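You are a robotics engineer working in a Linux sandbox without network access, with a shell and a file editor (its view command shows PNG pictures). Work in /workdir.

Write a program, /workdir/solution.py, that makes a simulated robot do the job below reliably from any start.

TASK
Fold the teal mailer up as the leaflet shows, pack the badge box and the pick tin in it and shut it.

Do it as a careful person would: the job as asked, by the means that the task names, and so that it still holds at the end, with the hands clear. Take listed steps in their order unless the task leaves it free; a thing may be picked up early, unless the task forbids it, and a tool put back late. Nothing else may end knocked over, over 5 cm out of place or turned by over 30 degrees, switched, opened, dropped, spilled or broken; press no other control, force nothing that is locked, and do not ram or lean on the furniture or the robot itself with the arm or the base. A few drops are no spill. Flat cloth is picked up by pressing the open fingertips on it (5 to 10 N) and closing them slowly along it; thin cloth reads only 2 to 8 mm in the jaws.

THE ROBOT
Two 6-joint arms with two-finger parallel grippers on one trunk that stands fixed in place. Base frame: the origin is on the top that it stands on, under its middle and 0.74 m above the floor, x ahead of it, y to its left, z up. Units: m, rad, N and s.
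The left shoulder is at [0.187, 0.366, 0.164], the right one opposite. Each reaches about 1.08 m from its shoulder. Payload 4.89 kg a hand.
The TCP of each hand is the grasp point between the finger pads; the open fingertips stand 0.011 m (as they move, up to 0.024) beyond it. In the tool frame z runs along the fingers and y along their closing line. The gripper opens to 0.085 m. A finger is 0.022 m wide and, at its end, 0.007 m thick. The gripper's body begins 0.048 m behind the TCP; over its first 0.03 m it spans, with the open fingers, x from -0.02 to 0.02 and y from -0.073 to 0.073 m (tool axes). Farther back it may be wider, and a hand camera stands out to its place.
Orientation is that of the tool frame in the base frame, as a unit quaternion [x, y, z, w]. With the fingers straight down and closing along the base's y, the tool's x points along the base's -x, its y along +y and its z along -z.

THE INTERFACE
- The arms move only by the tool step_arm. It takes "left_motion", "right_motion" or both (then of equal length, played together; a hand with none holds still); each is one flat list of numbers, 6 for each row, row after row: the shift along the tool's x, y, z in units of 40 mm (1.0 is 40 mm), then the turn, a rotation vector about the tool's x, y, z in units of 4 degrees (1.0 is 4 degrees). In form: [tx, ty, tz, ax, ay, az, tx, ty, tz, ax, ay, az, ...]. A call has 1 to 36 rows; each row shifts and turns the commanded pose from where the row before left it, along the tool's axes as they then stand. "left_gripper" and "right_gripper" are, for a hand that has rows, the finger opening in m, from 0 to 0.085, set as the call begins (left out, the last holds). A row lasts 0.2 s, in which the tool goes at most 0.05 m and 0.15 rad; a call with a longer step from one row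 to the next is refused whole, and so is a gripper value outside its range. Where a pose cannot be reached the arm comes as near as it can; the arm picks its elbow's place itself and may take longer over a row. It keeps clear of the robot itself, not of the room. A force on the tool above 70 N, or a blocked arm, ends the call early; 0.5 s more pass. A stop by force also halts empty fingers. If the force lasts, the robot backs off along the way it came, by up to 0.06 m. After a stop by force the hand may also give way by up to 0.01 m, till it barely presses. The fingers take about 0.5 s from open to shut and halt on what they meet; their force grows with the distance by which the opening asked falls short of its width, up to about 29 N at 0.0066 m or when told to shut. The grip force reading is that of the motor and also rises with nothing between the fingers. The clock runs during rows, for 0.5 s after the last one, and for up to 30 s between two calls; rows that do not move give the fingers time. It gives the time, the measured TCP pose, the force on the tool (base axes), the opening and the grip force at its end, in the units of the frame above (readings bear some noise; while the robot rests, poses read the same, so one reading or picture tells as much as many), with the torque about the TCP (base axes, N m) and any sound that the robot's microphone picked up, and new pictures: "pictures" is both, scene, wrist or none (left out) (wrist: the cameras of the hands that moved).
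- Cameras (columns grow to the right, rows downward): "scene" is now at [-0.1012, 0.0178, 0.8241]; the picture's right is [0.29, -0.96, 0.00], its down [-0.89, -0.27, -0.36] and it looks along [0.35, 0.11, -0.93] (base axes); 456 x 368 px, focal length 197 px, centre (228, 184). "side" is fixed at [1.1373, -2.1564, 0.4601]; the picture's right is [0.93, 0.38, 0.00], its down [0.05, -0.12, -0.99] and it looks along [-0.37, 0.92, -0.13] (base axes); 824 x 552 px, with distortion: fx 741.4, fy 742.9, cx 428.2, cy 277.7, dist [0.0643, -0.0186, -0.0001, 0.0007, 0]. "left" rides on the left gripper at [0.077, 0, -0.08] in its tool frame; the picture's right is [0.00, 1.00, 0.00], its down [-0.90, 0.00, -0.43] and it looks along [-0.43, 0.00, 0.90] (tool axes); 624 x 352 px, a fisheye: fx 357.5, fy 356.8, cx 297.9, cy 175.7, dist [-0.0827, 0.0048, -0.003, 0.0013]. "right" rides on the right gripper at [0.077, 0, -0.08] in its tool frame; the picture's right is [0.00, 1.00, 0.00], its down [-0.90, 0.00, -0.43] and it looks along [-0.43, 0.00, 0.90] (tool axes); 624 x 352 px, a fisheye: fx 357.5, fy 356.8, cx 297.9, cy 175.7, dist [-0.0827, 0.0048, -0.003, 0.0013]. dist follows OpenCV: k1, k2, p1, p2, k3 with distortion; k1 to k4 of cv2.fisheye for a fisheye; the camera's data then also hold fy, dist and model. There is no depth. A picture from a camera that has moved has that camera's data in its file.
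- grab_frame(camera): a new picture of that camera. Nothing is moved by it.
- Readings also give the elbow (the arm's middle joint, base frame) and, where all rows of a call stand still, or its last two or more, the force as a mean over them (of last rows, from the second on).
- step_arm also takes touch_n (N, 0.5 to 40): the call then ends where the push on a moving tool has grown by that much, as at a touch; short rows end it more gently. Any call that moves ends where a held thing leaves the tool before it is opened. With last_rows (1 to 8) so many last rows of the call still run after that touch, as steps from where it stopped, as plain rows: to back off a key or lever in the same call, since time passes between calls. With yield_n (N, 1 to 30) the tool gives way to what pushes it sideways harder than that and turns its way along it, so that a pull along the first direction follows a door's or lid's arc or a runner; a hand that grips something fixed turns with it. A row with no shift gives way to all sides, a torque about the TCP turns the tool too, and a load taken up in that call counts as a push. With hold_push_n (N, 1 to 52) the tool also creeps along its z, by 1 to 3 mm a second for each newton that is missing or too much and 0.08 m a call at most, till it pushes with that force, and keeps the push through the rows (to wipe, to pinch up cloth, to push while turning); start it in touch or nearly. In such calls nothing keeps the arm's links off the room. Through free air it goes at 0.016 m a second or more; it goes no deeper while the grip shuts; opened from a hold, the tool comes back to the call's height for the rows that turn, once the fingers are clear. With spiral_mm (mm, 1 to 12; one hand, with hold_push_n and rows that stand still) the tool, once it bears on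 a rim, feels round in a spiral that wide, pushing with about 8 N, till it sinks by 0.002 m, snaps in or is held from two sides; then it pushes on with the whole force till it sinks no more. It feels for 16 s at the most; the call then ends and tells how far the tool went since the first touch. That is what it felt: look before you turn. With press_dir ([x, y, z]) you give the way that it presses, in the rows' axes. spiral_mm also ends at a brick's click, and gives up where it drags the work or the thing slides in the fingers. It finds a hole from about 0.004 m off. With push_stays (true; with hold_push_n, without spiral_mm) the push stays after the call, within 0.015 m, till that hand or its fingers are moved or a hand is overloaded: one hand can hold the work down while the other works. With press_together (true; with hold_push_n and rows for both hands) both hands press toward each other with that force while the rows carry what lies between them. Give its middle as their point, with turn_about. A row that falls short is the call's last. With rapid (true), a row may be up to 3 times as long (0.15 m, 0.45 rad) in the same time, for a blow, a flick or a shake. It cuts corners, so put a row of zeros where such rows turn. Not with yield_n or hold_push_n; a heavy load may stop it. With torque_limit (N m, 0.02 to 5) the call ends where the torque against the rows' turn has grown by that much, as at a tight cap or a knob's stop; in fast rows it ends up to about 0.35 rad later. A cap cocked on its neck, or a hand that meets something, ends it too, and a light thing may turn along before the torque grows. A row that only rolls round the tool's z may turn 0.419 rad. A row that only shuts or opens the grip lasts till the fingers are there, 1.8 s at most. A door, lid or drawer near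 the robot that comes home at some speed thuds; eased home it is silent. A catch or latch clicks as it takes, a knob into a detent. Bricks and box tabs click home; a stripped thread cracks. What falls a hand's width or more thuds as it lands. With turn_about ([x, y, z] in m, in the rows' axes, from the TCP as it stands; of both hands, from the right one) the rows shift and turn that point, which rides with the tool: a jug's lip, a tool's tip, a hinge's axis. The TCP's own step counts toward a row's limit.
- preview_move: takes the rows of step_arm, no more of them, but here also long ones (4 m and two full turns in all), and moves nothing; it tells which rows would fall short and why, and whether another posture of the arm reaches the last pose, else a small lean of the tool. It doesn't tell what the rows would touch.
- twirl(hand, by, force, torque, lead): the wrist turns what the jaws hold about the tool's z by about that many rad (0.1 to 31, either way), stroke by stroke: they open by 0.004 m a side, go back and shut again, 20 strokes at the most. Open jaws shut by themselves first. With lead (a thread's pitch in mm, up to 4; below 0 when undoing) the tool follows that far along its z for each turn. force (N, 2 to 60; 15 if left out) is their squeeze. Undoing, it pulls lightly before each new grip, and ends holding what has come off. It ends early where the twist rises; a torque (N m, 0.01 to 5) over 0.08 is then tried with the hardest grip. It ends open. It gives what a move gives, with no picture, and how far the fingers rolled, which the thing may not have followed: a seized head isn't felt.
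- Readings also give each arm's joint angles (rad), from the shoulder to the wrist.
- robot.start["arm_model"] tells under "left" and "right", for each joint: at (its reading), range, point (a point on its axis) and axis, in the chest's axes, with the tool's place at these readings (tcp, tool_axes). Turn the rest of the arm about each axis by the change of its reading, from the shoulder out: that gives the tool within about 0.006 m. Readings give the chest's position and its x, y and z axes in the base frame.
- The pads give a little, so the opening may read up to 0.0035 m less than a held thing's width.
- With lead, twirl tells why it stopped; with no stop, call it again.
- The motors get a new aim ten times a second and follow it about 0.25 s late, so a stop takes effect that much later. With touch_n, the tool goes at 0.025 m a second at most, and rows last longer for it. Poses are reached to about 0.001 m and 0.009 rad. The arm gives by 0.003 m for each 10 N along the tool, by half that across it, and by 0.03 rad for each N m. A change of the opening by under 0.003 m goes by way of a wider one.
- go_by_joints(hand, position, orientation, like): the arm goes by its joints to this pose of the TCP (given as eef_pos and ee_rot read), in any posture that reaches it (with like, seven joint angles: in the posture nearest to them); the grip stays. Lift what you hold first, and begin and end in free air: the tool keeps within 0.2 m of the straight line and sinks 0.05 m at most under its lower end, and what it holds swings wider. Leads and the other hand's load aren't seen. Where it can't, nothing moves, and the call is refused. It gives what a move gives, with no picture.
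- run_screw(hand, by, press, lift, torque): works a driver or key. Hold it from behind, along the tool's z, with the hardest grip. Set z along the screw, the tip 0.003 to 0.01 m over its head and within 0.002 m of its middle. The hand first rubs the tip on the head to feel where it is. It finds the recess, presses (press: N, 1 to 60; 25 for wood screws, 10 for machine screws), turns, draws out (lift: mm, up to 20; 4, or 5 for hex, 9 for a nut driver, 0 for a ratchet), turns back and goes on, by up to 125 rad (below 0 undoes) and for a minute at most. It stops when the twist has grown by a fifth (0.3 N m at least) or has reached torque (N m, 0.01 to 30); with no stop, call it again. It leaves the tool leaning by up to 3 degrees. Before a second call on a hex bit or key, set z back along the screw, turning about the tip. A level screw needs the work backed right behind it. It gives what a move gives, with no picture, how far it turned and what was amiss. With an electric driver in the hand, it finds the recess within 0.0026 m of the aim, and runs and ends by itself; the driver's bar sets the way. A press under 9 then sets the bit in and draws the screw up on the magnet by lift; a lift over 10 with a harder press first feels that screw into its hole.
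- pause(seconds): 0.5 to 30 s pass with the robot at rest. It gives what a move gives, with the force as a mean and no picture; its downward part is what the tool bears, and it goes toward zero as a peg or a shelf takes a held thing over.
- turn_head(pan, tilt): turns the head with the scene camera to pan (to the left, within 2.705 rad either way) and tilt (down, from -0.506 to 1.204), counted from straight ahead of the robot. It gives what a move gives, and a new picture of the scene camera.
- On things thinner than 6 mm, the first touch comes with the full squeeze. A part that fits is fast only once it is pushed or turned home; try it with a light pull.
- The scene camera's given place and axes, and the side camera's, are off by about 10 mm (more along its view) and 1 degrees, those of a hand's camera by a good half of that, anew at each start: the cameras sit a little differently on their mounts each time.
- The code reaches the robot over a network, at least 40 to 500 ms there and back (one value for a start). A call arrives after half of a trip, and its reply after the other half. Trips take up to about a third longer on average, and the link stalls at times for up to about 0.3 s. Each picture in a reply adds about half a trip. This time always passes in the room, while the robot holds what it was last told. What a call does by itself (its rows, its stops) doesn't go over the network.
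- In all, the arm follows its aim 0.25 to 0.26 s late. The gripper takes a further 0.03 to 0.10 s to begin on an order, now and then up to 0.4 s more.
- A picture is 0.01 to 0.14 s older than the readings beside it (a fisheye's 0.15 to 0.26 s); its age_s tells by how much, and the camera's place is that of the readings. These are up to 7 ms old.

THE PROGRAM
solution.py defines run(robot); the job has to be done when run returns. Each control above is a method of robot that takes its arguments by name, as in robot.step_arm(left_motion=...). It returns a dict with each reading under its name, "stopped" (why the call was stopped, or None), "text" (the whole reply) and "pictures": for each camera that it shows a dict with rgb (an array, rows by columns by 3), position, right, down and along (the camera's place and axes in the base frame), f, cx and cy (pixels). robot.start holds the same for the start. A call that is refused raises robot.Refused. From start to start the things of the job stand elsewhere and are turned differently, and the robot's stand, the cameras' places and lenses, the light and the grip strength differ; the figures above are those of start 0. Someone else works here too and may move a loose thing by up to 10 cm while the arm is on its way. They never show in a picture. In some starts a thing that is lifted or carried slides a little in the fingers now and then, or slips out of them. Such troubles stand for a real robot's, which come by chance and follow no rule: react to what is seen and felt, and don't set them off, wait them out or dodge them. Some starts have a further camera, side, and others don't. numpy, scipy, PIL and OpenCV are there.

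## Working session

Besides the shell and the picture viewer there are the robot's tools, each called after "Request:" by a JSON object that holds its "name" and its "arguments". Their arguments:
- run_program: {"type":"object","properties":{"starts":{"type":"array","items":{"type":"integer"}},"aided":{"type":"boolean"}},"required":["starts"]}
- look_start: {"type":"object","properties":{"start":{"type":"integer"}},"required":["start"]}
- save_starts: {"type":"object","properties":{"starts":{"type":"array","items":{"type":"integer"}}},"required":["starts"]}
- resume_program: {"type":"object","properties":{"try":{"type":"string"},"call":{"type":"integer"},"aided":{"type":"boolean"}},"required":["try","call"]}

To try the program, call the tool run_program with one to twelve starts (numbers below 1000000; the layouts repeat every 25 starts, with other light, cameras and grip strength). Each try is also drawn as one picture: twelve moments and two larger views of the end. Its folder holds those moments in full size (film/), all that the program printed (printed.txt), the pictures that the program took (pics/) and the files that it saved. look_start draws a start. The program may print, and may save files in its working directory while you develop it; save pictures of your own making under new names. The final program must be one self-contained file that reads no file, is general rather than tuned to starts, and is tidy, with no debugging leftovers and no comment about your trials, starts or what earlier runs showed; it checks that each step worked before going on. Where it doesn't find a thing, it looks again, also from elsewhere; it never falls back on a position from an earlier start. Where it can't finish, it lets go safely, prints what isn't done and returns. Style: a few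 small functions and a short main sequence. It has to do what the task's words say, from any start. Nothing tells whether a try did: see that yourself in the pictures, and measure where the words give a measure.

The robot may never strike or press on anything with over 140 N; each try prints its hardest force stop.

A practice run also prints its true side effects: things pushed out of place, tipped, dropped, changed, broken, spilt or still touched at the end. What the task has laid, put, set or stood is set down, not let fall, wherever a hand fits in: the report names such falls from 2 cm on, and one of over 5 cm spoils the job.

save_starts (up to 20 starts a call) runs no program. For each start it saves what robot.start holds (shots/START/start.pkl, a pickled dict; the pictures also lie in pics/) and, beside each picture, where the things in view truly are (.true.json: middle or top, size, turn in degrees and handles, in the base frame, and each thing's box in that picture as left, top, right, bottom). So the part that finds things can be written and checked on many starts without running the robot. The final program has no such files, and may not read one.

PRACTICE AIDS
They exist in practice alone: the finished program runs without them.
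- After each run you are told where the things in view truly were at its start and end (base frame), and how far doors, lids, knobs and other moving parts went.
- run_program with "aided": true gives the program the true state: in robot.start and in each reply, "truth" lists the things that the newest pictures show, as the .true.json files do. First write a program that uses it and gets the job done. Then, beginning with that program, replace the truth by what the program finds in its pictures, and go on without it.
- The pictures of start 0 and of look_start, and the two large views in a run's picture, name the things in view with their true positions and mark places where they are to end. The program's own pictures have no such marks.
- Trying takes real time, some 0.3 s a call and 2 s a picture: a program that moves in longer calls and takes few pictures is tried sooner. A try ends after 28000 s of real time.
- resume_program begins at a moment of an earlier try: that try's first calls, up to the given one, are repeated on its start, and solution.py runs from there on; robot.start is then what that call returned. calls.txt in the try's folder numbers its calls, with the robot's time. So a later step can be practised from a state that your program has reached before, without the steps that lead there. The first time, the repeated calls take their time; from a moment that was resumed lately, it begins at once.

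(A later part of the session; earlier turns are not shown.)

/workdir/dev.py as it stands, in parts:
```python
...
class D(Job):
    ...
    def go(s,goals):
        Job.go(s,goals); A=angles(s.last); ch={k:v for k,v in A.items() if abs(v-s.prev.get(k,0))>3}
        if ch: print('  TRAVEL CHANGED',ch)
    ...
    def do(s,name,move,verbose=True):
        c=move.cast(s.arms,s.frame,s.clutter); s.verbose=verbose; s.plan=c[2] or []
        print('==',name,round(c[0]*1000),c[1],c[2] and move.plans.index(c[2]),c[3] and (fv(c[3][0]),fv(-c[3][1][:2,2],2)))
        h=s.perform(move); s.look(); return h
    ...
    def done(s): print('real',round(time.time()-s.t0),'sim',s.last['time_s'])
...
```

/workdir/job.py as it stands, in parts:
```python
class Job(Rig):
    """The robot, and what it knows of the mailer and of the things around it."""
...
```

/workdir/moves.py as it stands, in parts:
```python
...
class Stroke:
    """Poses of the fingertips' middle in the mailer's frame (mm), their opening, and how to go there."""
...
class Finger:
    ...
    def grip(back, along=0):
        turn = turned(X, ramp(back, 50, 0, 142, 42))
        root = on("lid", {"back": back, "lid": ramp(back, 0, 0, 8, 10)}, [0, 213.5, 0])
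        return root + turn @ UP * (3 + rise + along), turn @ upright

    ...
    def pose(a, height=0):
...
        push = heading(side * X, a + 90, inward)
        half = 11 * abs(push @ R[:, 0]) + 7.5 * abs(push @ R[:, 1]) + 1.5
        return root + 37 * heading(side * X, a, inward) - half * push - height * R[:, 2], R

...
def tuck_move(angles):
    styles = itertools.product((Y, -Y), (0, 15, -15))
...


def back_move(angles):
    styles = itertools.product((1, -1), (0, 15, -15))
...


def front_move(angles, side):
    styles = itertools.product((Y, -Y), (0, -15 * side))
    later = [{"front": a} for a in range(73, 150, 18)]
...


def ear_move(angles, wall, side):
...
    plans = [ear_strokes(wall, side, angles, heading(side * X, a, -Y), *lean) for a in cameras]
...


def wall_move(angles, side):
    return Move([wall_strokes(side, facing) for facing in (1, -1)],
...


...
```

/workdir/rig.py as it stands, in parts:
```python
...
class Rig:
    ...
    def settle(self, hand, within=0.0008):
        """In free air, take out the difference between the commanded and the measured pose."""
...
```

```bash
cd /workdir; cat model.py moves.py
```

```text
def mirrored(half):
    return half + [(-x, y) for x, y in reversed(half)]


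def arc(x, y, radius, first, last):
    return [(x + radius * np.cos(a), y + radius * np.sin(a)) for a in np.radians(np.linspace(first, last, 5))]


def blank():
    """The flat mailer in mm. For each panel: its parent, a point of its crease, its direction, its outline."""
    panels = {
        "base": (None, None, None, mirrored([(83, -52.5), (83, 52.5)])),
        "front": ("base", (0, -52.5), (0, -1), mirrored(arc(0, -111, 11, 90, 0) + [(80.5, -111), (80.5, -52.5)])),
        "back": ("base", (0, 52.5), (0, 1), mirrored([(80.5, 52.5), (80.5, 111.5)])),
        "lid": ("back", (0, 111.5), (0, 1), mirrored([(72.5, 111.5), (72.5, 213.5)])),
        "tuck": ("lid", (0, 213.5), (0, 1), mirrored([(67.5, 213.5)] + arc(47.5, 246, 20, 0, 90))),
    }
    ear = [(79.5, 55.5), (124, 55.5), (128, 59.5), (128, 92.5), (103, 107), (79.5, 108.5)]
    sides = {
        "front ear": ("front", 79.5, [(x, -y) for x, y in ear]),
        "back ear": ("back", 79.5, ear),
        "wing": ("lid", 72.4, [(72.4, 114), (84.4, 116.5), (99.4, 126.5), (112.4, 141.5), (122, 157.5),
                               (122, 189.5), (72.4, 205.5)]),
        "outer": ("base", 83, [(83, -53.5), (142.5, -53.5), (142.5, 53.5), (83, 53.5)]),
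        "top": ("outer", 142.5, [(142.5, -53.5), (149, -53.5), (149, 53.5), (142.5, 53.5)]),
        "inner": ("top", 149, [(149, -50), (206.5, -46.5), (206.5, 46.5), (149, 50)]),
    }
    for side, mark in ((1, "+"), (-1, "-")):
        for name, (parent, x, outline) in sides.items():
            parent += mark if parent in sides else ""
            panels[name + mark] = (parent, (side * x, 0), (side, 0), [(side * a, b) for a, b in outline])
    return panels


PANELS = blank()
CREASES = [name for name in PANELS if name != "base"]


def turned(axis, degrees):
    return Rotation.from_rotvec(np.multiply(axis, np.radians(degrees))).as_matrix()


def placed(angles):
    """For each panel, the rotation and shift that take its flat mid-plane to its folded place (mm)."""
    out = {"base": (np.eye(3), 1.5 * UP)}
    for name in CREASES:
        parent, point, (dx, dy), _ = PANELS[name]
        R, t = out[parent]
        fold, point = turned((dy, -dx, 0), angles.get(name, 0.0)), np.array([*point, 0.0])
        out[name] = R @ fold, t + R @ (point - fold @ point)
    return out


class Frame:
    """Where something lies on the table; its own points are in mm."""

    def __init__(self, x, y, yaw):
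        self.origin, self.yaw = np.array([x, y, 0.0]), yaw
        self.R = turned(UP, yaw)

    def point(self, p):
        return self.origin + np.asarray(p, float) @ self.R.T / 1000

    def local(self, p):
        return (p - self.origin) @ self.R * 1000


def surface(angles, names=PANELS):
    """Points spread over panels of the folded mailer (mm)."""
    points, places = [], placed(angles)
    for name in names:
        R, t = places[name]
        outline = np.array(PANELS[name][3], np.float32)
        low, high = outline.min(0), outline.max(0)
        grid = itertools.product(*(np.linspace(a, b, int((b - a) / 22) + 2) for a, b in zip(low, high)))
        flat = [p for p in grid if cv2.pointPolygonTest(outline, p, True) > -4]
        points.append(np.array(flat) @ R[:, :2].T + t)
    return np.vstack(points)
X, Y = np.eye(3)[:2]


class Stroke:
    """Poses of the fingertips' middle in the mailer's frame (mm), their opening, and how to go there."""

    def __init__(self, poses, gap=0, **how):
        self.poses, self.gap, self.how = [(np.asarray(p, float), R) for p, R in poses], gap / 1000, how

    def tcp(self):
        p, R = (np.array(v) for v in zip(*self.poses))
        return p / 1000 - R[:, :, 2] * reach(self.gap), R


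def attitude(camera, lean=(0, 0, 0)):
    """Tool axes: fingers down with the camera toward a direction, then the wrist leaned by a vector of degrees."""
    return turned(np.cross(UP, lean), 1) @ np.column_stack([camera, np.cross(camera, UP), -UP])


def heading(u, degrees, v=UP):
    return u * np.cos(np.radians(degrees)) + v * np.sin(np.radians(degrees))


def on(panel, angles, flat):
    """Where a point of the flat blank comes to lie."""
    R, t = placed(angles)[panel]
    return R @ flat + t


def kept(degrees):
    """What remains of a fold once the card has sprung back."""
    return 0.6 * np.sign(degrees) * max(abs(degrees) - 14, 0)


class Finger:
    """The shut fingers at work on a flap: out points to its free edge, tilt leans them along its crease."""

    def __init__(self, out, camera, tilt=0):
        self.out, self.upright = out, attitude(camera, np.cross(UP, out) * tilt)
        self.half = np.abs(out @ self.upright[:, :2]) @ [11, 6.5]
        self.rise = np.abs(self.upright[2, :2]) @ [11, 6.5]

    def at(self, point, lean=0.0, gap=0.0):
        """The pose that has the leading edge of the fingertips at a point, but not below the table."""
        turn = turned(np.cross(UP, self.out), lean)
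        point = np.maximum(point, [-999, -999, 2 * self.half * np.sin(np.radians(lean)) + 1.0])
        return point + turn @ ((self.half + gap / 2) * self.out + self.rise * UP), turn @ self.upright

    def behind(self, edge, slope, lean, depth=17):
        """The pose that bears on a flap from behind, given its free edge and its slope."""
        return self.at(edge - depth * heading(self.out, max(slope, 90 - lean)), lean)

    def meet(self, edge):
        """Feel for the cut edge of a flat flap and press on it."""
        start = edge + 6 * self.out
        return [Stroke([self.at(start + z * UP) for z in (40, 12, 3)], step=0.03, settle=True),
                Stroke([self.at(start), self.at(edge + 3 * self.out)], step=0.003, settle=True),
                Stroke([self.at(edge - 5 * self.out)], step=0.0007, touch_n=3, feel=True),
                self.pressing([self.at(edge)] * 5)]

    def pressing(self, poses):
        return Stroke(poses, hold_push_n=16, press_dir=-self.out, relative=True)

    def pry(self, edge, rise):
        """Lift a flat flap by its cut edge until it stays off the table."""
        out = self.out
        return self.meet(edge(0)) + [
            self.pressing([self.at(edge(a) + heading(out, a + 90)) for a in range(0, rise + 1, 3)]),
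            Stroke([self.at(edge(rise) + 12 * heading(out, rise)), self.at(edge(0) + 12 * out + 35 * UP)], step=0.02)]

    def scoop(self, edge, lean):
        """Come down beside a lifted edge."""
        return Stroke([self.at(edge * [1, 1, 0] + d * self.out + z * UP, lean) for d, z in ((16, 40), (8, 3))],
                      step=0.02, settle=True)


def ramp(value, *corners):
    return float(np.interp(value, corners[::2], corners[1::2]))


def flap_strokes(panel, x, camera, tilt, peak):
    """Pry up the front wall or the tuck, get behind it and fold it over."""
    out, tip = (-Y, -111) if panel == "front" else (Y, 266)
    finger = Finger(out, camera, tilt)
    edge = lambda a: on(panel, {panel: a}, [x, tip, -1.5])
    lean = lambda a: ramp(a, 25, 1, 85, 22, 130, 22, 160, 5) if panel == "front" else 1
    behind = lambda a: finger.behind(edge(a), a, lean(a), ramp(a, 80, 17, 120, 8))
    return finger.pry(edge, 45) + [
        finger.scoop(edge(0), 1),
        Stroke([behind(a) for a in np.arange(12, 71, 8)], touch_n=18),
        Stroke([behind(a) for a in np.linspace(80, peak - 20, 6)]),
        Stroke([behind(a) for a in np.linspace(peak - 15, peak, 4)], touch_n=12, feel=None),
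        Stroke([behind(a) for a in np.linspace(peak - 15, peak / 2, 5)]
               + [finger.at(edge(peak / 2) + 15 * out + 30 * UP, lean(peak / 2))], step=0.02)]


def back_strokes(facing, tilt):
    """Pinch the raised tuck, and by it turn the lid and the back wall over like a page."""
    upright = attitude(facing * X, tilt * X)
    rise = abs(upright[2, 0]) * 11
    beside = lambda y, z: ((0, y, z + rise), upright)

    def grip(back, along=0):
        turn = turned(X, ramp(back, 50, 0, 142, 42))
        root = on("lid", {"back": back, "lid": ramp(back, 0, 0, 8, 10)}, [0, 213.5, 0])
        return root + turn @ UP * (3 + rise + along), turn @ upright

    return [Stroke([beside(232, z) for z in (85, 20, 8)], 56, step=0.03, settle=True),
            Stroke([beside(232, 8), beside(221, 4.5)], 38, touch_n=20),
            Stroke([beside(221, 4.5), beside(213.5, 4.5)], 20, touch_n=20),
            Stroke([grip(0)] * 3, 0),
            Stroke([grip(a) for a in np.linspace(0, 142, 30)] + [grip(142)] * 5, 0),
            Stroke([grip(a) for a in np.linspace(142, 78, 8)], 0),
            Stroke([grip(78), grip(78), grip(78, 75)], 40, step=0.03)]


def ear_strokes(wall, side, angles, camera, outward, forward, peak=165):
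    """Sweep an ear into the box with the shut fingers."""
    panel, inward = f"{wall} ear{'+' if side > 0 else '-'}", -np.array([*PANELS[wall][2], 0.0])
    root = on(wall, angles, [side * 79.5, 0, 0] - inward * 72)

    def pose(a, height=0):
        R = attitude(camera, side * X * ramp(a, 45, outward, 110, outward / 3) + inward * ramp(a, 20, 0, 90, forward * 0.8, 170, forward))
        push = heading(side * X, a + 90, inward)
        half = 11 * abs(push @ R[:, 0]) + 7.5 * abs(push @ R[:, 1]) + 1.5
        return root + 37 * heading(side * X, a, inward) - half * push - height * R[:, 2], R

    first = angles.get(panel, 0) - 20
    return [Stroke([pose(first, 70), pose(first)], step=0.02),
            Stroke([pose(a) for a in np.linspace(first, peak, 17)] + [pose(peak)] * 2, step=0.012),
            Stroke([pose(a) for a in np.linspace(peak, 75, 5)] + [pose(75, 70)], step=0.02)]


def wall_strokes(side, facing):
    """Raise a side wall, roll its inner wall over between the fingertips, squeeze the two and press them home."""
    out, creases = side * X, [name + "+-"[side < 0] for name in ("outer", "top", "inner")]
    finger = lambda roll=0, tilt=8: Finger(out, heading(facing * out, roll, Y), -tilt * side)
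    edge = lambda *a: on(creases[2], dict(zip(creases, a)), [side * 206.5, 0, -1.5])
    behind = lambda lean, *a: finger().behind(edge(*a), sum(a), lean)
    corner = lambda a: on(creases[0], {creases[0]: a}, [side * 147, 0, -1.5])
    raising = lambda a, gap=0: finger(ramp(a, 25, 0, 60, 90), ramp(a, 40, 8, 90, 18)).at(corner(a), 36, gap)

    def cradle(x, z, gap, lean=0):
        """The pose that has the outer fingertip at x, z."""
        tip = x * out + z * UP - (gap + 6.5) * heading(out, -lean) + ramp(lean, 0, 30, 36, 0) * Y
        return finger(90, ramp(lean, 0, 40, 36, 18)).at(tip, lean, gap)

    return finger().pry(lambda a: edge(0, min(15, a / 2), max(a - 15, a / 2)), 57) + [
        finger().scoop(edge(0, 0, 0), 1),
        Stroke([behind(1, 0, 0, 17), behind(1, 1, 5, 26), behind(10, 5, 8, 32), behind(25, 10, 8, 32)], touch_n=18),
        Stroke([raising(a) for a in np.linspace(20, 65, 10)], step=0.015),
        Stroke([raising(65, 45)] * 2, 45),
        Stroke([raising(77, 45), raising(88, 45), cradle(112, 43, 45, 36), cradle(87, 45, 45, 36)], 45, touch_n=20),
        Stroke([cradle(86, 44, 45, lean) for lean in range(36, -1, -6)] + [cradle(86, 36, 45)], 45, touch_n=20),
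        Stroke([cradle(85, 29, 36)] * 2, 36),
        Stroke([cradle(85, 25, 27)] * 2, 27),
        Stroke([cradle(85, 22, 19)] * 2, 19),
        Stroke([cradle(85, 22, 11)] * 4, 11),
        Stroke([cradle(85, 6, 11)], 11, step=0.003, touch_n=35, feel=None),
        Stroke([cradle(85, z, 11) for z in (22, 22, 90)], 30, step=0.02)]


class Move:
    """One piece of work: ways for one hand to do it, and spots where the other may hold the mailer down."""

    def __init__(self, plans, spots=(), angles=None, later=(), margin=0.004):
        raised = lambda shapes: np.array([p for shape in shapes for p in surface(shape) if p[2] > 8]).reshape(-1, 3)
        self.plans, self.holds = plans, None
        self.keys = [[(*(v[[0, len(v) // 2, -1]] for v in s.tcp()), s.gap) for s in plan] for plan in plans]
        self.standing, self.swept = raised([angles or {}]), raised([(angles or {}) | a for a in ({}, *later)])
        if spots:
            leans = [0 * X] + [heading(X, a, Y) * by for by in (17, 33) for a in range(0, 360, 45)]
            axes = [attitude(heading(X, a, Y), lean) for lean in leans for a in range(0, 360, 45)]
            holds = Stroke([((x, y, 3 + abs(R[2, :2]) @ [11, 6.5]), R) for R in axes for x, y in spots])
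            room = clear_of(hand_capsules(*holds.tcp(), 0), LINK_RADII[8:], self.swept / 1000)
            self.holds = Stroke([pose for pose, r in zip(holds.poses, room) if r > min(margin, room.max() - 0.002)])

    def cast(self, arms, frame, clutter, enough=0.03):
        """The roomiest choice for a place of the mailer: room, working hand, its strokes, the holding pose."""
        def postures(hand, p, R, gap, card):
            q = arms[hand].joints(frame.point(p * 1000), frame.R @ R)
            links = capsules(arms[hand], q, gap)
            room = np.minimum(freedom(arms[hand], q, links), clear_of(links[:, 3:], LINK_RADII[3:], clutter))
            room = np.minimum(room, clear_of(links[:, 3:8], LINK_RADII[3:8], frame.point(card[card[:, 2] > 70])))
            return links, np.nan_to_num(room, nan=-1.0)

        ways = []
        for hand, (plan, keys) in itertools.product(HANDS, zip(self.plans, self.keys)):
            p, R = (np.concatenate([key[i] for key in keys]) for i in (0, 1))
            links, room = postures(hand, p, R, max(key[2] for key in keys), self.standing)
            ways.append((min(room.min(), enough), hand, plan, links))
        ways.sort(key=lambda way: -way[0])
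        if self.holds is None:
            return (*ways[0][:3], None)
        best = (-1.0, None, None, None)
        holders = {hand: postures(hand, *self.holds.tcp(), 0, self.swept) for hand in HANDS}
        for room, hand, plan, links in ways:
            others, free = holders[HANDS[hand == "left"]]
            fit = np.flatnonzero(free > best[0])
            if room <= max(best[0], 0) or not len(fit):
                continue
            free = np.minimum(free[fit], room)
            for pose in links[::2]:
                free = np.minimum(free, apart(others[fit, 2:], LINK_RADII[2:], pose[2:], LINK_RADII[2:]))
                fit, free = fit[free > max(best[0], -0.01)], free[free > max(best[0], -0.01)]
            if len(fit):
                best = (free.max(), hand, plan, self.holds.poses[fit[free.argmax()]])
        return best


def tuck_move(angles):
    styles = itertools.product((Y, -Y), (0, 15, -15))
    return Move([flap_strokes("tuck", 0, *style, 100) for style in styles], [(0, 125), (0, 150)], angles, [{"tuck": 100}])


def back_move(angles):
    styles = itertools.product((1, -1), (0, 15, -15))
    later = [{"back": a, "lid": 10, "tuck": 0} for a in range(60, 150, 7)]
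    return Move([back_strokes(*style) for style in styles], [(137, -20), (-137, -20)], angles, later, 0.013)


def front_move(angles, side):
    styles = itertools.product((Y, -Y), (0, -15 * side))
    later = [{"front": a} for a in range(73, 150, 18)]
    return Move([flap_strokes("front", side * 66, *style, 155) for style in styles], [(side * 105, 25), (side * 120, 20)], angles, later)


def ear_move(angles, wall, side):
    lean, cameras = ((42, 36), (-30, 0, 45)) if wall == "back" else ((10, 8), (-45, 0, 45, 90))
    plans = [ear_strokes(wall, side, angles, heading(side * X, a, -Y), *lean) for a in cameras]
    return Move(plans, [(-side * x, y) for x in (25, 50) for y in (-15, 5)], angles)


def wall_move(angles, side):
    return Move([wall_strokes(side, facing) for facing in (1, -1)],
                [(-side * x, y) for x in (25, 45) for y in (-15, 5)], angles)


def carried(frame, path, pose):
    """A pose that rides with the mailer along a path, in the frame that the mailer has now."""
    return [(frame.local(place.point(pose[0])), frame.R.T @ place.R @ pose[1]) for place in path]


def slide_move(frame, path):
    """Pinch the flat blank between two of its slots and slide it along a path."""
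    plans = []
    for side, lean, facing in itertools.product((1, -1), repeat=3):
        R = attitude(facing * X, 30 * lean * X)
        grip = lambda z: (np.array([side * 76.8 + 0.9 * lean, 0, z]) - 11 * lean * facing * R[:, 0], R)
        way = carried(frame, path, grip(1))
        plans.append([Stroke([grip(60), grip(14), grip(6)], 48, step=0.03, settle=True),
                      Stroke([grip(1)], 48, step=0.003),
                      Stroke([grip(1)] * 3, 28),
                      Stroke(way, 28, step=0.02, turn=0.09),
                      Stroke(way[-1:] * 2 + carried(frame, path[-1:], grip(60)), 42, step=0.03)])
    return Move(plans)


def shift_move(frame, path, angles):
    """Pinch the front wall and slide the box along a path."""
    plans = []
    for side, facing in itertools.product((1, -1), repeat=2):
        grip = lambda z: (on("front", angles, [side * 28, -95, 0]) + z * UP, attitude(facing * X))
        way = carried(frame, path, grip(0))
        plans.append([Stroke([grip(70), grip(0)], 36, step=0.03),
                      Stroke([grip(0)] * 3, 0),
                      Stroke(way, 0, step=0.02, turn=0.09),
                      Stroke(way[-1:] * 2 + carried(frame, path[-1:], grip(70)), 30, step=0.03)])
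    return Move(plans)


def between(a, b, turn):
    """Places on the way from one place of the mailer to another, turning by so many degrees."""
    return [Frame(*(a.origin + t * (b.origin - a.origin))[:2], a.yaw + t * turn) for t in np.linspace(0, 1, 17)]
```

```bash
cd /workdir; cat job.py dev.py lab.py mock.py; cat solution.py
```

```text
class Job(Rig):
    """The robot, and what it knows of the mailer and of the things around it."""

    def __init__(self, robot, model):
        super().__init__(robot, model)
        self.frame, self.angles, self.clutter = None, {}, np.zeros((0, 3))

    def way(self, stroke):
        p, R = stroke.tcp()
        return list(zip(self.frame.point(p * 1000), self.frame.R @ R))

    def go(self, goals):
        """Take the hands round the mailer and all else to their goals."""
        self.things = np.vstack([self.clutter, self.frame.point(surface(self.angles))])
        self.arrange(goals)

    def play(self, hand, stroke):
        how, way = dict(stroke.how), self.way(stroke)
        settle, feel = how.pop("settle", False), how.pop("feel", False)
        if how.pop("relative", False):
            self.aim[hand] = way[0]
        if "press_dir" in how:
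            how["press_dir"] = (how["press_dir"] @ stroke.poses[0][1]).tolist()
        why = self.follow(hand, way, stroke.gap, **how)
        if why and "held thing" in why:
            why = self.follow(hand, way[-1:], **how)
        if feel is not None and feel != bool(why):
            raise Stuck(f"the {hand} hand {why[:90] if why else 'felt nothing'}")
        if settle:
            self.settle(hand)

    def perform(self, move):
        room, hand, plan, hold = move.cast(self.arms, self.frame, self.clutter)
        if room < 0:
            raise Stuck("the arms have no room")
        other = HANDS[hand == "left"]
        goals = {hand: (self.way(plan[0])[0], plan[0].gap)}
        if hold:
            p, R = hold
            above = Stroke([(p - 40 * R[:, 2], R)], step=0.03)
            goals[other] = (self.way(above)[0], 0)
        self.go(goals)
        if hold:
            self.play(other, Stroke([(p - 14 * R[:, 2], R), (p + 3 * UP, R)], step=0.03, settle=True))
            self.play(other, Stroke([(p + 3 * UP, R)] * 5, hold_push_n=42, push_stays=True, press_dir=-UP))
        for stroke in plan:
            self.play(hand, stroke)
        if hold:
            self.follow(other, self.way(above), step=0.03)
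            self.aim[other] = self.pose(other)
        return hand
exec(open('/workdir/lab.py').read()); exec(open('/workdir/job.py').read())
TN={'front wall':'front','back wall':'back','lid':'lid','tuck flap':'tuck'}
for _w,_m in(('left','-'),('right','+')):
    for _a,_b in(('front ear','front ear'),('back ear','back ear'),('outer wall','outer'),('wall top','top'),('inner wall','inner'),('lid wing','wing')): TN[f'{_w} {_a}']=_b+_m
SH={n:{'front':'F','back':'B','front ear':'eF','back ear':'eB','outer':'o','top':'t','inner':'i','wing':'w'}.get(n.rstrip('+-'),n.rstrip('+-'))+n[len(n.rstrip('+-')):] for n in CREASES}
def angles(r): return {TN[t['name'][12:]]:t['now'] for t in r.get('truth',[]) if 'moves' in t and t['name'][12:] in TN}
def thing(r,n):
    for t in r.get('truth',[]):
        if t['name']==n: return t
def fit_truth(r,old=None):
    A=[];B=[];ys=[]; PIV={'front':(0,-52.5),'back':(0,52.5),'outer-':(-83,0),'outer+':(83,0)}
    for t in r.get('truth',[]):
        n=TN.get(t['name'][12:]) if 'moves' in t else None
        if t['name']=='teal mailer': A.append((0,0));B.append(t['centre'][:2]); ys.append((t['yaw'],0.7))
        elif n in PIV: A.append(PIV[n]);B.append(t['pivot'][:2])
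        if n in('outer+','outer-'): ys.append((np.degrees(np.arctan2(t['axis'][1],t['axis'][0]))+(90 if n=='outer+' else -90),1.5))
    if not ys: return old
    A=np.array(A)/1000;B=np.array(B); a=A-A.mean(0); q=B-B.mean(0)
    if len(A)>2: ys.append((np.degrees(np.arctan2((a[:,0]*q[:,1]-a[:,1]*q[:,0]).sum(),(a*q).sum())),1.))
    yaw=np.degrees(np.angle(sum(w*np.exp(1j*np.radians(y)) for y,w in ys)))
    return Frame(*(B.mean(0)-turned(UP,yaw)[:2,:2]@A.mean(0)),yaw)
def fv(v,k=0): return '('+' '.join(f'{x:.{k}f}' for x in v)+')'
class D(Job):
    def __init__(s,robot,A=None,cams=('scene',)):
        Job.__init__(s,robot,_st['arm_model']); s.gap={h:g*(g>0.005) for h,g in s.gap.items()}; s.plan=[]; s.prev={}; s.A=dict(A or {}); s.t0=time.time(); s.verbose=True; s.cams=cams; s.n=0; s.look(); s.prev=dict(s.A)
    def snap(s,*cams):
        T={t['name']:t for t in s.last.get('truth',[])}
        for c in cams: T.update({t['name']:t for t in s.robot.grab_frame(camera=c)['truth']})
        s.last=dict(s.last,truth=list(T.values())); s.A.update(angles(s.last))
    def look(s):
        s.snap(*s.cams); s.frame=fit_truth(s.last,s.frame); s.angles=dict(s.A); s.prev=dict(s.A)
        print('M',fv(s.frame.origin[:2],3),round(s.frame.yaw,1),' '.join(f'{SH[k]}={v:.0f}' for k,v in sorted(s.A.items()) if abs(v)>1.5),f"t={s.last['time_s']:.0f}")
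    def at(s,h):
        p,R=s.pose(h); return s.frame.local(p+R[:,2]*reach(s.last[h+'_finger_gap']))
    def show(s,tag,h):
        r=s.last; m=thing(r,'teal mailer'); s.A.update(angles(r))
        ch={k:v for k,v in s.A.items() if abs(v-s.prev.get(k,0))>1.9}; s.prev.update(ch)
        mv=s.frame.local(np.array(m['centre']))[:2] if m else np.zeros(2); dy=(m['yaw']-s.frame.yaw+180)%360-180 if m else 0
        print(tag,h[0],fv(s.at(h)),f"g{r[h+'_finger_gap']*1000:.0f}",'F'+fv(s.frame.R.T@s.force(h)),' '.join(f'{SH[k]}={v:.0f}' for k,v in sorted(ch.items())),(fv(mv)+f'{dy:.0f}/{m["tilt"]:.0f}') if m and (np.abs(mv).max()>1.5 or abs(dy)>1.5 or m['tilt']>0) else '',*[l[:80] for l in r['text'].split('\n') if 'click' in l or 'thud' in l])
    def go(s,goals):
        Job.go(s,goals); A=angles(s.last); ch={k:v for k,v in A.items() if abs(v-s.prev.get(k,0))>3}
        if ch: print('  TRAVEL CHANGED',ch)
    def play(s,h,st):
        try: Job.play(s,h,st)
        finally:
            s.n+=1
            if s.verbose and (not s.plan or st in s.plan or 'push_stays' in st.how): s.show(s.plan.index(st) if st in s.plan else 'H',h)
    def do(s,name,move,verbose=True):
        c=move.cast(s.arms,s.frame,s.clutter); s.verbose=verbose; s.plan=c[2] or []
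        print('==',name,round(c[0]*1000),c[1],c[2] and move.plans.index(c[2]),c[3] and (fv(c[3][0]),fv(-c[3][1][:2,2],2)))
        h=s.perform(move); s.look(); return h
    def to(s,x,y,yaw,flat=True,turn=None):
        b=Frame(x,y,yaw); path=between(s.frame,b,(yaw-s.frame.yaw+180)%360-180 if turn is None else turn)
        s.do('move',slide_move(s.frame,path) if flat else shift_move(s.frame,path,s.angles),False)
    def done(s): print('real',round(time.time()-s.t0),'sim',s.last['time_s'])
EARS={'front':72,'back':68,'lid':5,'tuck':6}|{w+' ear'+m:82 for w in('front','back') for m in'+-'}
import itertools, cv2, time, pickle
for _f in('kin','rig','model','moves'): exec(open(f'/workdir/{_f}.py').read())
np.set_printoptions(precision=3,suppress=True,linewidth=200)
_st=pickle.load(open('/workdir/shots/4/start.pkl','rb'))
ARMS={h:Arm(_st['arm_model'][h],np.array(_st['chest position'])) for h in HANDS}
def stages():
    A={}; out={}
    out['tuck']=tuck_move(A); A=A|{'tuck':47}
    out['back']=back_move(A); A=A|{'back':82,'lid':4,'tuck':8}
    out['f+']=front_move(A,1); out['f-']=front_move(A,-1); A=A|{'front':82}
    for s in(1,-1):
        for w in('front','back'): out[f'e{w[0]}{s}']=ear_move(A,w,s); A=A|{w+' ear'+'+-'[s<0]:80}
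    for s in(1,-1): out[f'w{s}']=wall_move(A,s); m='+-'[s<0]; A=A|{'outer'+m:90,'top'+m:90,'inner'+m:90}
    return out
def why(move,frame,plans=None):
    for h in HANDS:
        for i,keys in enumerate(move.keys):
            if plans and i not in plans: continue
            p,R=(np.concatenate([k[j] for k in keys]) for j in(0,1)); A=ARMS[h]
            q=A.joints(frame.point(p*1000),frame.R@R); L=capsules(A,q,max(k[2] for k in keys))
            lim=np.minimum(q-A.range[:,0],A.range[:,1]-q)
            print(h,i,'nan',np.isnan(q).any(1).sum(),'lim',np.degrees(np.nanmin(lim,0)).round(),'roll',np.degrees([np.nanmin(q[:,5]),np.nanmax(q[:,5])]).round(),'post %.0f own %.0f'%(1000*np.nanmin(apart(L[:,2:],LINK_RADII[2:],POST,POST_RADII)),1000*np.nanmin(apart(L[:,6:],LINK_RADII[6:],L[:,:3],LINK_RADII[:3]))))
# kinematic stand-in for the robot, to test planning offline
exec(open('/workdir/lab.py').read()); exec(open('/workdir/job.py').read())
class Mock:
    def __init__(s,n=4):
        s.start=pickle.load(open(f'/workdir/shots/{n}/start.pkl','rb')); s.r=dict(s.start); s.t=0
    def step_arm(s,**k):
        r=dict(s.r); r['stopped']=None
        for h in HANDS:
            if h+'_motion' not in k: continue
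            p=np.array(r[h+'_eef_pos']); R=Rotation.from_quat(r[h+'_ee_rot']).as_matrix()
            rows=np.reshape(k[h+'_motion'],(-1,6))
            for row in rows: p=p+R@row[:3]*0.04; R=R@Rotation.from_rotvec(row[3:]*np.radians(4)).as_matrix()
            r[h+'_eef_pos']=p; r[h+'_ee_rot']=Rotation.from_matrix(R).as_quat(); r[h+'_finger_gap']=k[h+'_gripper']
            s.t+=0.2*len(rows)+0.6
        if k.get('touch_n')==3: r['stopped']='touch'
        s.r=r; return r
exec(open('/workdir/dev.py').read())
def run(robot):
  x=D(robot,EARS)
  try:
    x.do('w-',wall_move(x.angles,-1))
  except Stuck as e: print('STUCK',e)
  x.done()
```

```bash
cd /workdir; python3 - <<'E'
import re
s=open('job.py').read()
s=s.replace('settle, feel = how.pop("settle", False), how.pop("feel", False)','settle, feel, dwell = how.pop("settle", False), how.pop("feel", False), how.pop("dwell", 0)')
s=s.replace('''        if settle:
            self.settle(hand)
''','''        if settle:
            self.settle(hand)
        if dwell:
            self.last = self.robot.pause(seconds=dwell)
''')
open('job.py','w').write(s)
s=open('moves.py').read()
s=s.replace('touch_n=12, feel=None),','touch_n=12, feel=None, dwell=10 * (panel == "front")),')
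s=s.replace('Stroke([grip(a) for a in np.linspace(0, 142, 30)] + [grip(142)] * 5, 0),','Stroke([grip(a) for a in np.linspace(0, 142, 30)], 0, dwell=10),')
open('moves.py','w').write(s)
E
cat > solution.py <<'E'
exec(open('/workdir/dev.py').read())
def run(robot):
  x=D(robot)
  try:
    x.do('w-',wall_move(x.angles,-1))
  except Stuck as e: print('STUCK',e)
  x.done()
E
OMP_NUM_THREADS=1 python3 tmp/q.py '[(0.301,0.001,112),(0.34,0.06,78),(0.30,0.05,71)]'; cat tmp/q.py
```

```text
                   tuck   back     f+     f-    ef1    eb1   ef-1   eb-1     w1    w-1
0.30  0.00  112     10r    29r    22r    30l    26l   -99-    17r    30r   -99-    27r
0.34  0.06   78     25l    30l    30r    30l    17l    27l    26r   -99-    30l    27r
0.30  0.05   71     30l    30l    30r    23l    16l    29l    26r   -99-    30l   -99-
exec(open('/workdir/lab.py').read())
import sys
S=stages(); print(' '*16,*[f'{k:>6}' for k in S])
for x,y,yaw in eval(sys.argv[1]):
    r=[m.cast(ARMS,Frame(x,y,yaw),np.zeros((0,3))) for m in S.values()]
    print(f'{x:.2f} {y:5.2f} {yaw:4d} ',*[f'{max(c[0]*1000,-99):5.0f}{(c[1] or "-")[0]}' for c in r])
```

Request:
{"name": "run_program", "arguments": {"starts": [4], "aided": true}}

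```text
start 4: the program ran to its end; ended at 55 s after 31 calls; force stops 0; side effects: mailer left inner is still touched; picture: runs/040_start4/film.png
truly, at the start (base frame, m): teal mailer middle [0.301, 0.001, 0.002], turned 112.0 degrees; badge box middle [0.221, -0.269, 0.009], turned -117.0 degrees; teal mailer inside top [0.297, 0.0, 0.003], turned 112.0 degrees; pick tin middle [0.378, 0.355, 0.008], turned -39.0 degrees; teal mailer left inner wall middle [0.369, -0.163, 0.002], turned to 0.0 degrees (shut 90.0, open 0.0); teal mailer left front ear middle [0.415, -0.063, 0.002], turned to -0.0 degrees (shut 90.0, open 0.0); teal mailer left wall top middle [0.357, -0.133, 0.002], turned to 0.0 degrees (shut 90.0, open 0.0); teal mailer left outer wall middle [0.344, -0.103, 0.002], turned to -0.0 degrees (shut 90.0, open 0.0); teal mailer left back ear middle [0.266, -0.124, 0.002], turned to 0.0 degrees (shut 90.0, open 0.0); teal mailer front wall middle [0.377, 0.033, 0.002], turned to 0.0 degrees (shut 90.0, open 0.0)
truly, at the end (base frame, m): teal mailer middle [0.299, 0.002, 0.002], turned 113.0 degrees; badge box middle [0.221, -0.269, 0.009], turned -117.0 degrees; teal mailer inside top [0.296, 0.001, 0.003], turned 113.0 degrees; pick tin middle [0.378, 0.355, 0.008], turned -39.0 degrees; teal mailer left inner wall middle [0.322, -0.051, 0.091], turned to 23.4 degrees (shut 90.0, open 0.0); teal mailer left wall top middle [0.328, -0.066, 0.063], turned to 1.2 degrees (shut 90.0, open 0.0); teal mailer back wall middle [0.223, -0.029, 0.002], turned to 0.0 degrees (shut 90.0, open 0.0); teal mailer right back ear middle [0.185, 0.066, 0.002], turned to 0.1 degrees (shut 90.0, open 0.0); teal mailer left outer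 wall middle [0.33, -0.071, 0.031], turned to 98.2 degrees (shut 90.0, open 0.0); teal mailer right outer wall middle [0.256, 0.107, 0.002], turned to 0.1 degrees (shut 90.0, open 0.0); teal mailer right wall top middle [0.243, 0.137, 0.002], turned to -0.0 degrees (shut 90.0, open 0.0); teal mailer left back ear middle [0.264, -0.124, 0.002], turned to 0.0 degrees (shut 90.0, open 0.0); teal mailer front wall middle [0.375, 0.034, 0.002], turned to 0.1 degrees (shut 90.0, open 0.0); teal mailer lid middle [0.149, -0.06, 0.002], turned to -0.0 degrees (shut 90.0, open 0.0); teal mailer right front ear middle [0.334, 0.128, 0.002], turned to 0.0 degrees (shut 90.0, open 0.0); teal mailer right lid wing middle [0.113, 0.026, 0.002], turned to -0.0 degrees (shut 90.0, open 0.0)
truly, parts that move: teal mailer left inner wall turns from 90 (shut) to 0 (open) degrees: 0 at the start, 0 to 53.3 on the way, 23.4 at the end; teal mailer left front ear turns from 90 (shut) to 0 (open) degrees: -0 at the start, -0 to -0 on the way, 0 at the end; teal mailer left wall top turns from 90 (shut) to 0 (open) degrees: 0 at the start, -0.8 to 11.6 on the way, 1.2 at the end; teal mailer left outer wall turns from 90 (shut) to 0 (open) degrees: -0 at the start, -0 to 140.6 on the way, 98.2 at the end; teal mailer left back ear turns from 90 (shut) to 0 (open) degrees: 0 at the start, 0 to 0 on the way, 0 at the end; teal mailer front wall turns from 90 (shut) to 0 (open) degrees: 0 at the start, 0 to 0.1 on the way, 0.1 at the end; teal mailer left lid wing turns from 90 (shut) to 0 (open) degrees: 0 at the start, 0 to 0 on the way, 0 at the end; teal mailer back wall turns from 90 (shut) to 0 (open) degrees: -0 at the start, -0 to 0.1 on the way, 0 at the end
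M (0.301 0.001) 112.3  t=0
== w- 30 left 0 ('(45 5 7)', '(0.00 0.54)')
H r (45 4 3) g0 F(-6 4 41)  
0 l (-223 0 3) g0 F(-0 -0 0)  
1 l (-221 -0 1) g0 F(-0 -0 1)  
2 l (-216 -0 1) g0 F(-1 0 1)  
3 l (-215 -1 4) g0 F(-13 0 1)  (2 -1)-0/0
4 l (-182 -1 54) g0 F(-3 -1 4) i-=53 t-=12 (2 -1)-0/0
5 l (-229 1 33) g0 F(0 -1 1) i-=22 t-=-1 (2 -1)-0/0
6 l (-226 -0 4) g0 F(-1 0 -0)  (2 -1)-0/0
7 l (-189 1 38) g0 F(-1 1 0) i-=36 o-=7 t-=6 (2 -1)-0/0
8 l (-119 0 57) g0 F(-2 0 -0) i-=28 o-=62 t-=4 (2 -1)-0/0
9 l (-137 1 45) g45 F(-2 1 1) i-=25 (2 -1)-0/0
10 l (-70 -0 61) g45 F(-0 -0 0) o-=112 (2 -1)-0/0
11 l (-64 31 46) g45 F(-1 -0 7) o-=141 (2 -1)-0/0
12 l (-67 32 39) g36 F(0 -0 6) t-=2 (2 -1)-0/0
13 l (-71 31 34) g27 F(-2 -0 4)  (2 -1)-0/0
14 l (-74 31 30) g19 F(-2 -0 2) o-=138 (2 -1)-0/0
15 l (-79 31 29) g11 F(-1 -0 1) o-=127 (2 -1)-0/0
16 l (-80 32 16) g11 F(-2 -0 11) o-=139 (2 -1)-0/0
17 l (-80 32 98) g30 F(0 -0 -0) i-=23 o-=98 (2 -1)-0/0
M (0.299 0.002) 112.6 i-=23 o-=98 t=55
real 84 sim 55.2
```

View /workdir/runs/040_start4/film.png

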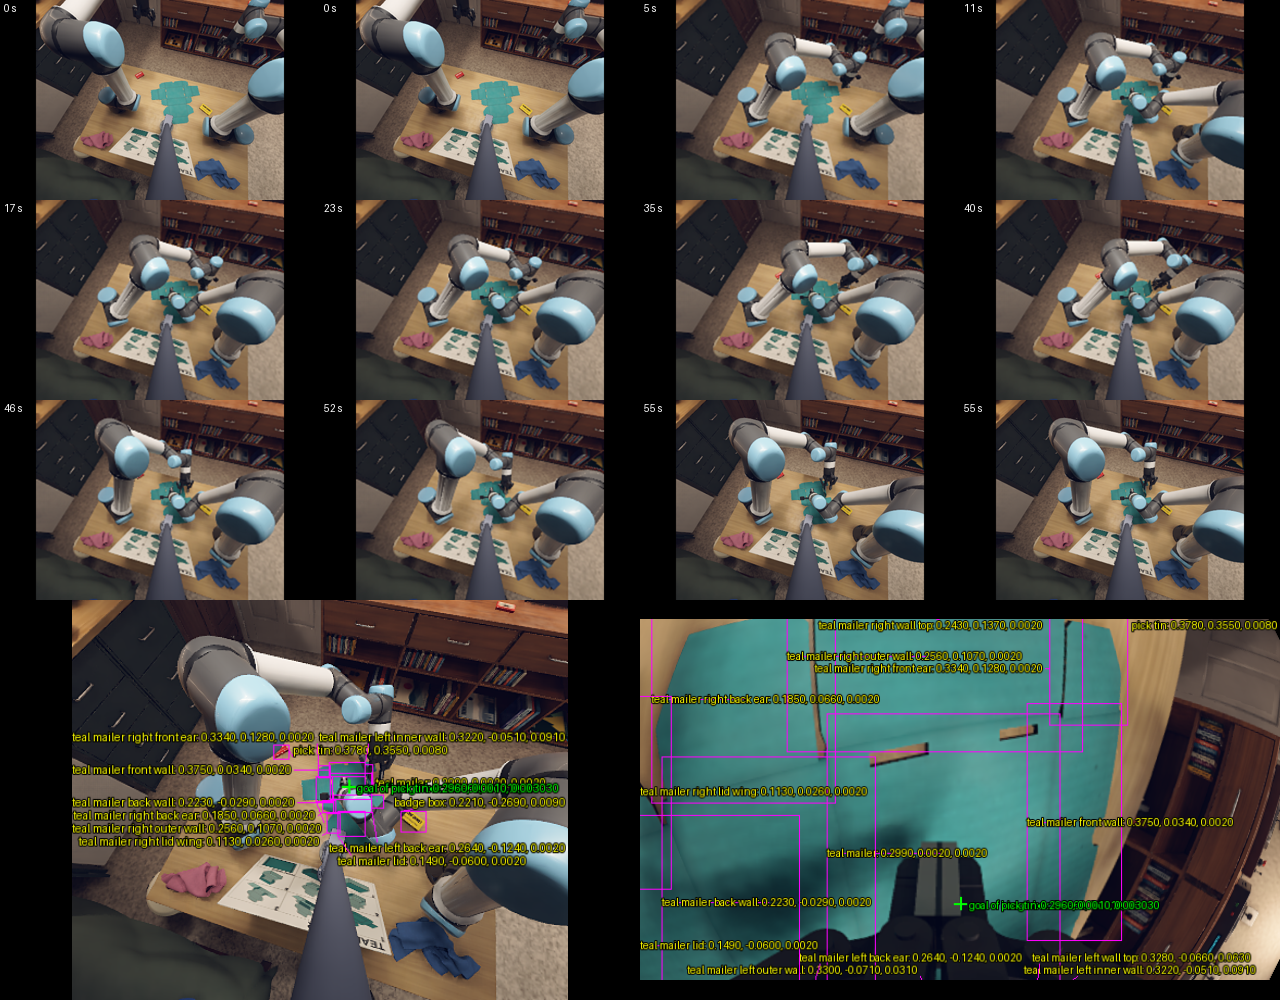

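```bash
cd /workdir; python3 - <<'E'
s=open('dev.py').read()
s=s.replace('''        Job.go(s,goals); A=angles''','''        Job.go(s,goals); [s.sync(h) for h in goals]; A=angles''')
s=s.replace('''        try: Job.play(s,h,st)
''','''        try:
            Job.play(s,h,st)
            if st.how.get('settle') and st.poses[-1][0][2]>2.5: s.sync(h)
''')
s=s.replace('''    def play(s,h,st):''','''    SYNC=True
    def sync(s,h):
        if not s.SYNC: return
        p,R=s.aim[h]
        try: s.last=s.robot.go_by_joints(hand=h,position=p.tolist(),orientation=Rotation.from_matrix(R).as_quat().tolist(),like=list(s.last[h+'_joint angles']))
        except s.robot.Refused as e: print('sync refused',str(e)[:100]); return
        d=np.linalg.norm(s.pose(h)[0]-p)
        if d>0.0012: print('sync off',round(d*1000,1))
    def play(s,h,st):''')
open('dev.py','w').write(s)
E
cat > solution.py <<'E'
exec(open('/workdir/dev.py').read())
def run(robot):
  x=D(robot)
  try:
    x.do('tuck',tuck_move(x.angles),False)
    x.do('back',back_move(x.angles),False)
    x.do('front',front_move(x.angles,-1),False)
    x.do('eb-',ear_move(x.angles,'back',-1),False)
    x.do('ef-',ear_move(x.angles,'front',-1),False)
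    x.do('w-',wall_move(x.angles,-1))
  except Stuck as e: print('STUCK',e)
  x.done()
E
```

```text
(no output)
```

Request:
{"name": "run_program", "arguments": {"starts": [4], "aided": true}}

```text
start 4: the program ran to its end; ended at 152 s after 77 calls; force stops 0; side effects: none; picture: runs/041_start4/film.png
truly, at the start (base frame, m): teal mailer middle [0.301, 0.001, 0.002], turned 112.0 degrees; badge box middle [0.221, -0.269, 0.009], turned -117.0 degrees; teal mailer inside top [0.297, 0.0, 0.003], turned 112.0 degrees; pick tin middle [0.378, 0.355, 0.008], turned -39.0 degrees; teal mailer left inner wall middle [0.369, -0.163, 0.002], turned to 0.0 degrees (shut 90.0, open 0.0); teal mailer left front ear middle [0.415, -0.063, 0.002], turned to -0.0 degrees (shut 90.0, open 0.0); teal mailer left wall top middle [0.357, -0.133, 0.002], turned to 0.0 degrees (shut 90.0, open 0.0); teal mailer left outer wall middle [0.344, -0.103, 0.002], turned to -0.0 degrees (shut 90.0, open 0.0); teal mailer left back ear middle [0.266, -0.124, 0.002], turned to 0.0 degrees (shut 90.0, open 0.0); teal mailer front wall middle [0.377, 0.033, 0.002], turned to 0.0 degrees (shut 90.0, open 0.0)
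truly, at the end (base frame, m): teal mailer middle [0.303, 0.001, 0.002], turned 113.0 degrees; badge box middle [0.221, -0.269, 0.009], turned -117.0 degrees; teal mailer inside top [0.3, -0.001, 0.003], turned 113.0 degrees; pick tin middle [0.378, 0.355, 0.008], turned -39.0 degrees; teal mailer front wall middle [0.356, 0.023, 0.03], turned to 80.9 degrees (shut 90.0, open 0.0); teal mailer right outer wall middle [0.259, 0.105, 0.002], turned to 0.0 degrees (shut 90.0, open 0.0); teal mailer right front ear middle [0.316, 0.118, 0.029], turned to -0.9 degrees (shut 90.0, open 0.0); teal mailer left back ear middle [0.269, -0.125, 0.002], turned to 0.9 degrees (shut 90.0, open 0.0); teal mailer left inner wall middle [0.372, -0.163, 0.002], turned to -0.0 degrees (shut 90.0, open 0.0); teal mailer left wall top middle [0.36, -0.133, 0.002], turned to 1.2 degrees (shut 90.0, open 0.0); teal mailer back wall middle [0.227, -0.031, 0.002], turned to 0.0 degrees (shut 90.0, open 0.0); teal mailer right back ear middle [0.189, 0.064, 0.002], turned to 0.2 degrees (shut 90.0, open 0.0); teal mailer right wall top middle [0.247, 0.135, 0.002], turned to -0.3 degrees (shut 90.0, open 0.0); teal mailer left outer wall middle [0.347, -0.103, 0.002], turned to -0.0 degrees (shut 90.0, open 0.0); teal mailer left lid wing middle [0.19, -0.148, 0.002], turned to 0.7 degrees (shut 90.0, open 0.0); teal mailer right inner wall middle [0.234, 0.165, 0.002], turned to 0.7 degrees (shut 90.0, open 0.0)
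truly, parts that move: teal mailer left inner wall turns from 90 (shut) to 0 (open) degrees: 0 at the start, 0 to 0 on the way, -0 at the end; teal mailer left front ear turns from 90 (shut) to 0 (open) degrees: -0 at the start, -5.5 to -0 on the way, -0.9 at the end; teal mailer left wall top turns from 90 (shut) to 0 (open) degrees: 0 at the start, 0 to 1.9 on the way, 1.2 at the end; teal mailer left outer wall turns from 90 (shut) to 0 (open) degrees: -0 at the start, -0.2 to 0.7 on the way, -0 at the end; teal mailer left back ear turns from 90 (shut) to 0 (open) degrees: 0 at the start, 0 to 0.9 on the way, 0.9 at the end; teal mailer front wall turns from 90 (shut) to 0 (open) degrees: 0 at the start, 0 to 138.3 on the way, 80.9 at the end; teal mailer back wall turns from 90 (shut) to 0 (open) degrees: -0 at the start, -0.1 to 0.1 on the way, 0 at the end; teal mailer lid turns from 90 (shut) to 0 (open) degrees: -0 at the start, -0 to 0.2 on the way, -0 at the end
M (0.301 0.001) 112.3  t=0
== tuck 10 left 1 ('(0 125 10)', '(-0.39 -0.39)')
M (0.304 0.002) 112.3  t=45
== back 30 right 3 ('(137 -20 10)', '(0.39 -0.39)')
M (0.304 0.002) 112.2  t=92
== front 30 left 0 ('(-120 20 10)', '(-0.54 0.00)')
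M (0.303 0.001) 112.9 F=81 t=140
== eb- 30 left 0 ('(25 -15 10)', '(0.39 0.39)')
STUCK there is no clear way for the arms
real 227 sim 151.7
```

```bash
cd /workdir; cat runs/041_start4/calls.txt | cut -c1-220 | head -40; ls runs/041_start4 runs/041_start4/film
```

```text
1 0.1 s grab_frame
2 7.2 s step_arm
3 13.3 s step_arm
4 14.1 s go_by_joints
5 14.9 s go_by_joints
6 15.9 s step_arm
7 16.8 s step_arm
8 17.6 s go_by_joints
9 19.2 s step_arm
10 20.5 s step_arm
11 21.3 s go_by_joints
12 22.3 s step_arm
13 23.1 s go_by_joints
14 25.3 s step_arm
15 26.9 s step_arm
16 30.8 s step_arm
17 32.6 s step_arm
18 33.8 s step_arm
19 34.6 s step_arm
20 35.5 s go_by_joints
21 38.4 s step_arm
22 40.2 s step_arm
23 41.6 s step_arm
24 43.9 s step_arm
25 44.9 s step_arm
26 45.0 s grab_frame
27 50.5 s step_arm
28 56.0 s step_arm
29 56.8 s go_by_joints
30 57.6 s go_by_joints
31 58.6 s step_arm
32 59.5 s step_arm
33 60.3 s go_by_joints
34 61.9 s step_arm
35 63.6 s step_arm
36 64.4 s step_arm
37 65.2 s step_arm
38 66.0 s go_by_joints
39 67.3 s step_arm
40 68.4 s step_arm
runs/041_start4:
calls.txt
film
film.png
pics
printed.txt
solution.py

runs/041_start4/film:
00_0s.png
01_7s.png
02_25s.png
03_38s.png
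04_45s.png
05_56s.png
06_77s.png
07_92s.png
08_105s.png
09_118s.png
10_140s.png
11_152s.png
```

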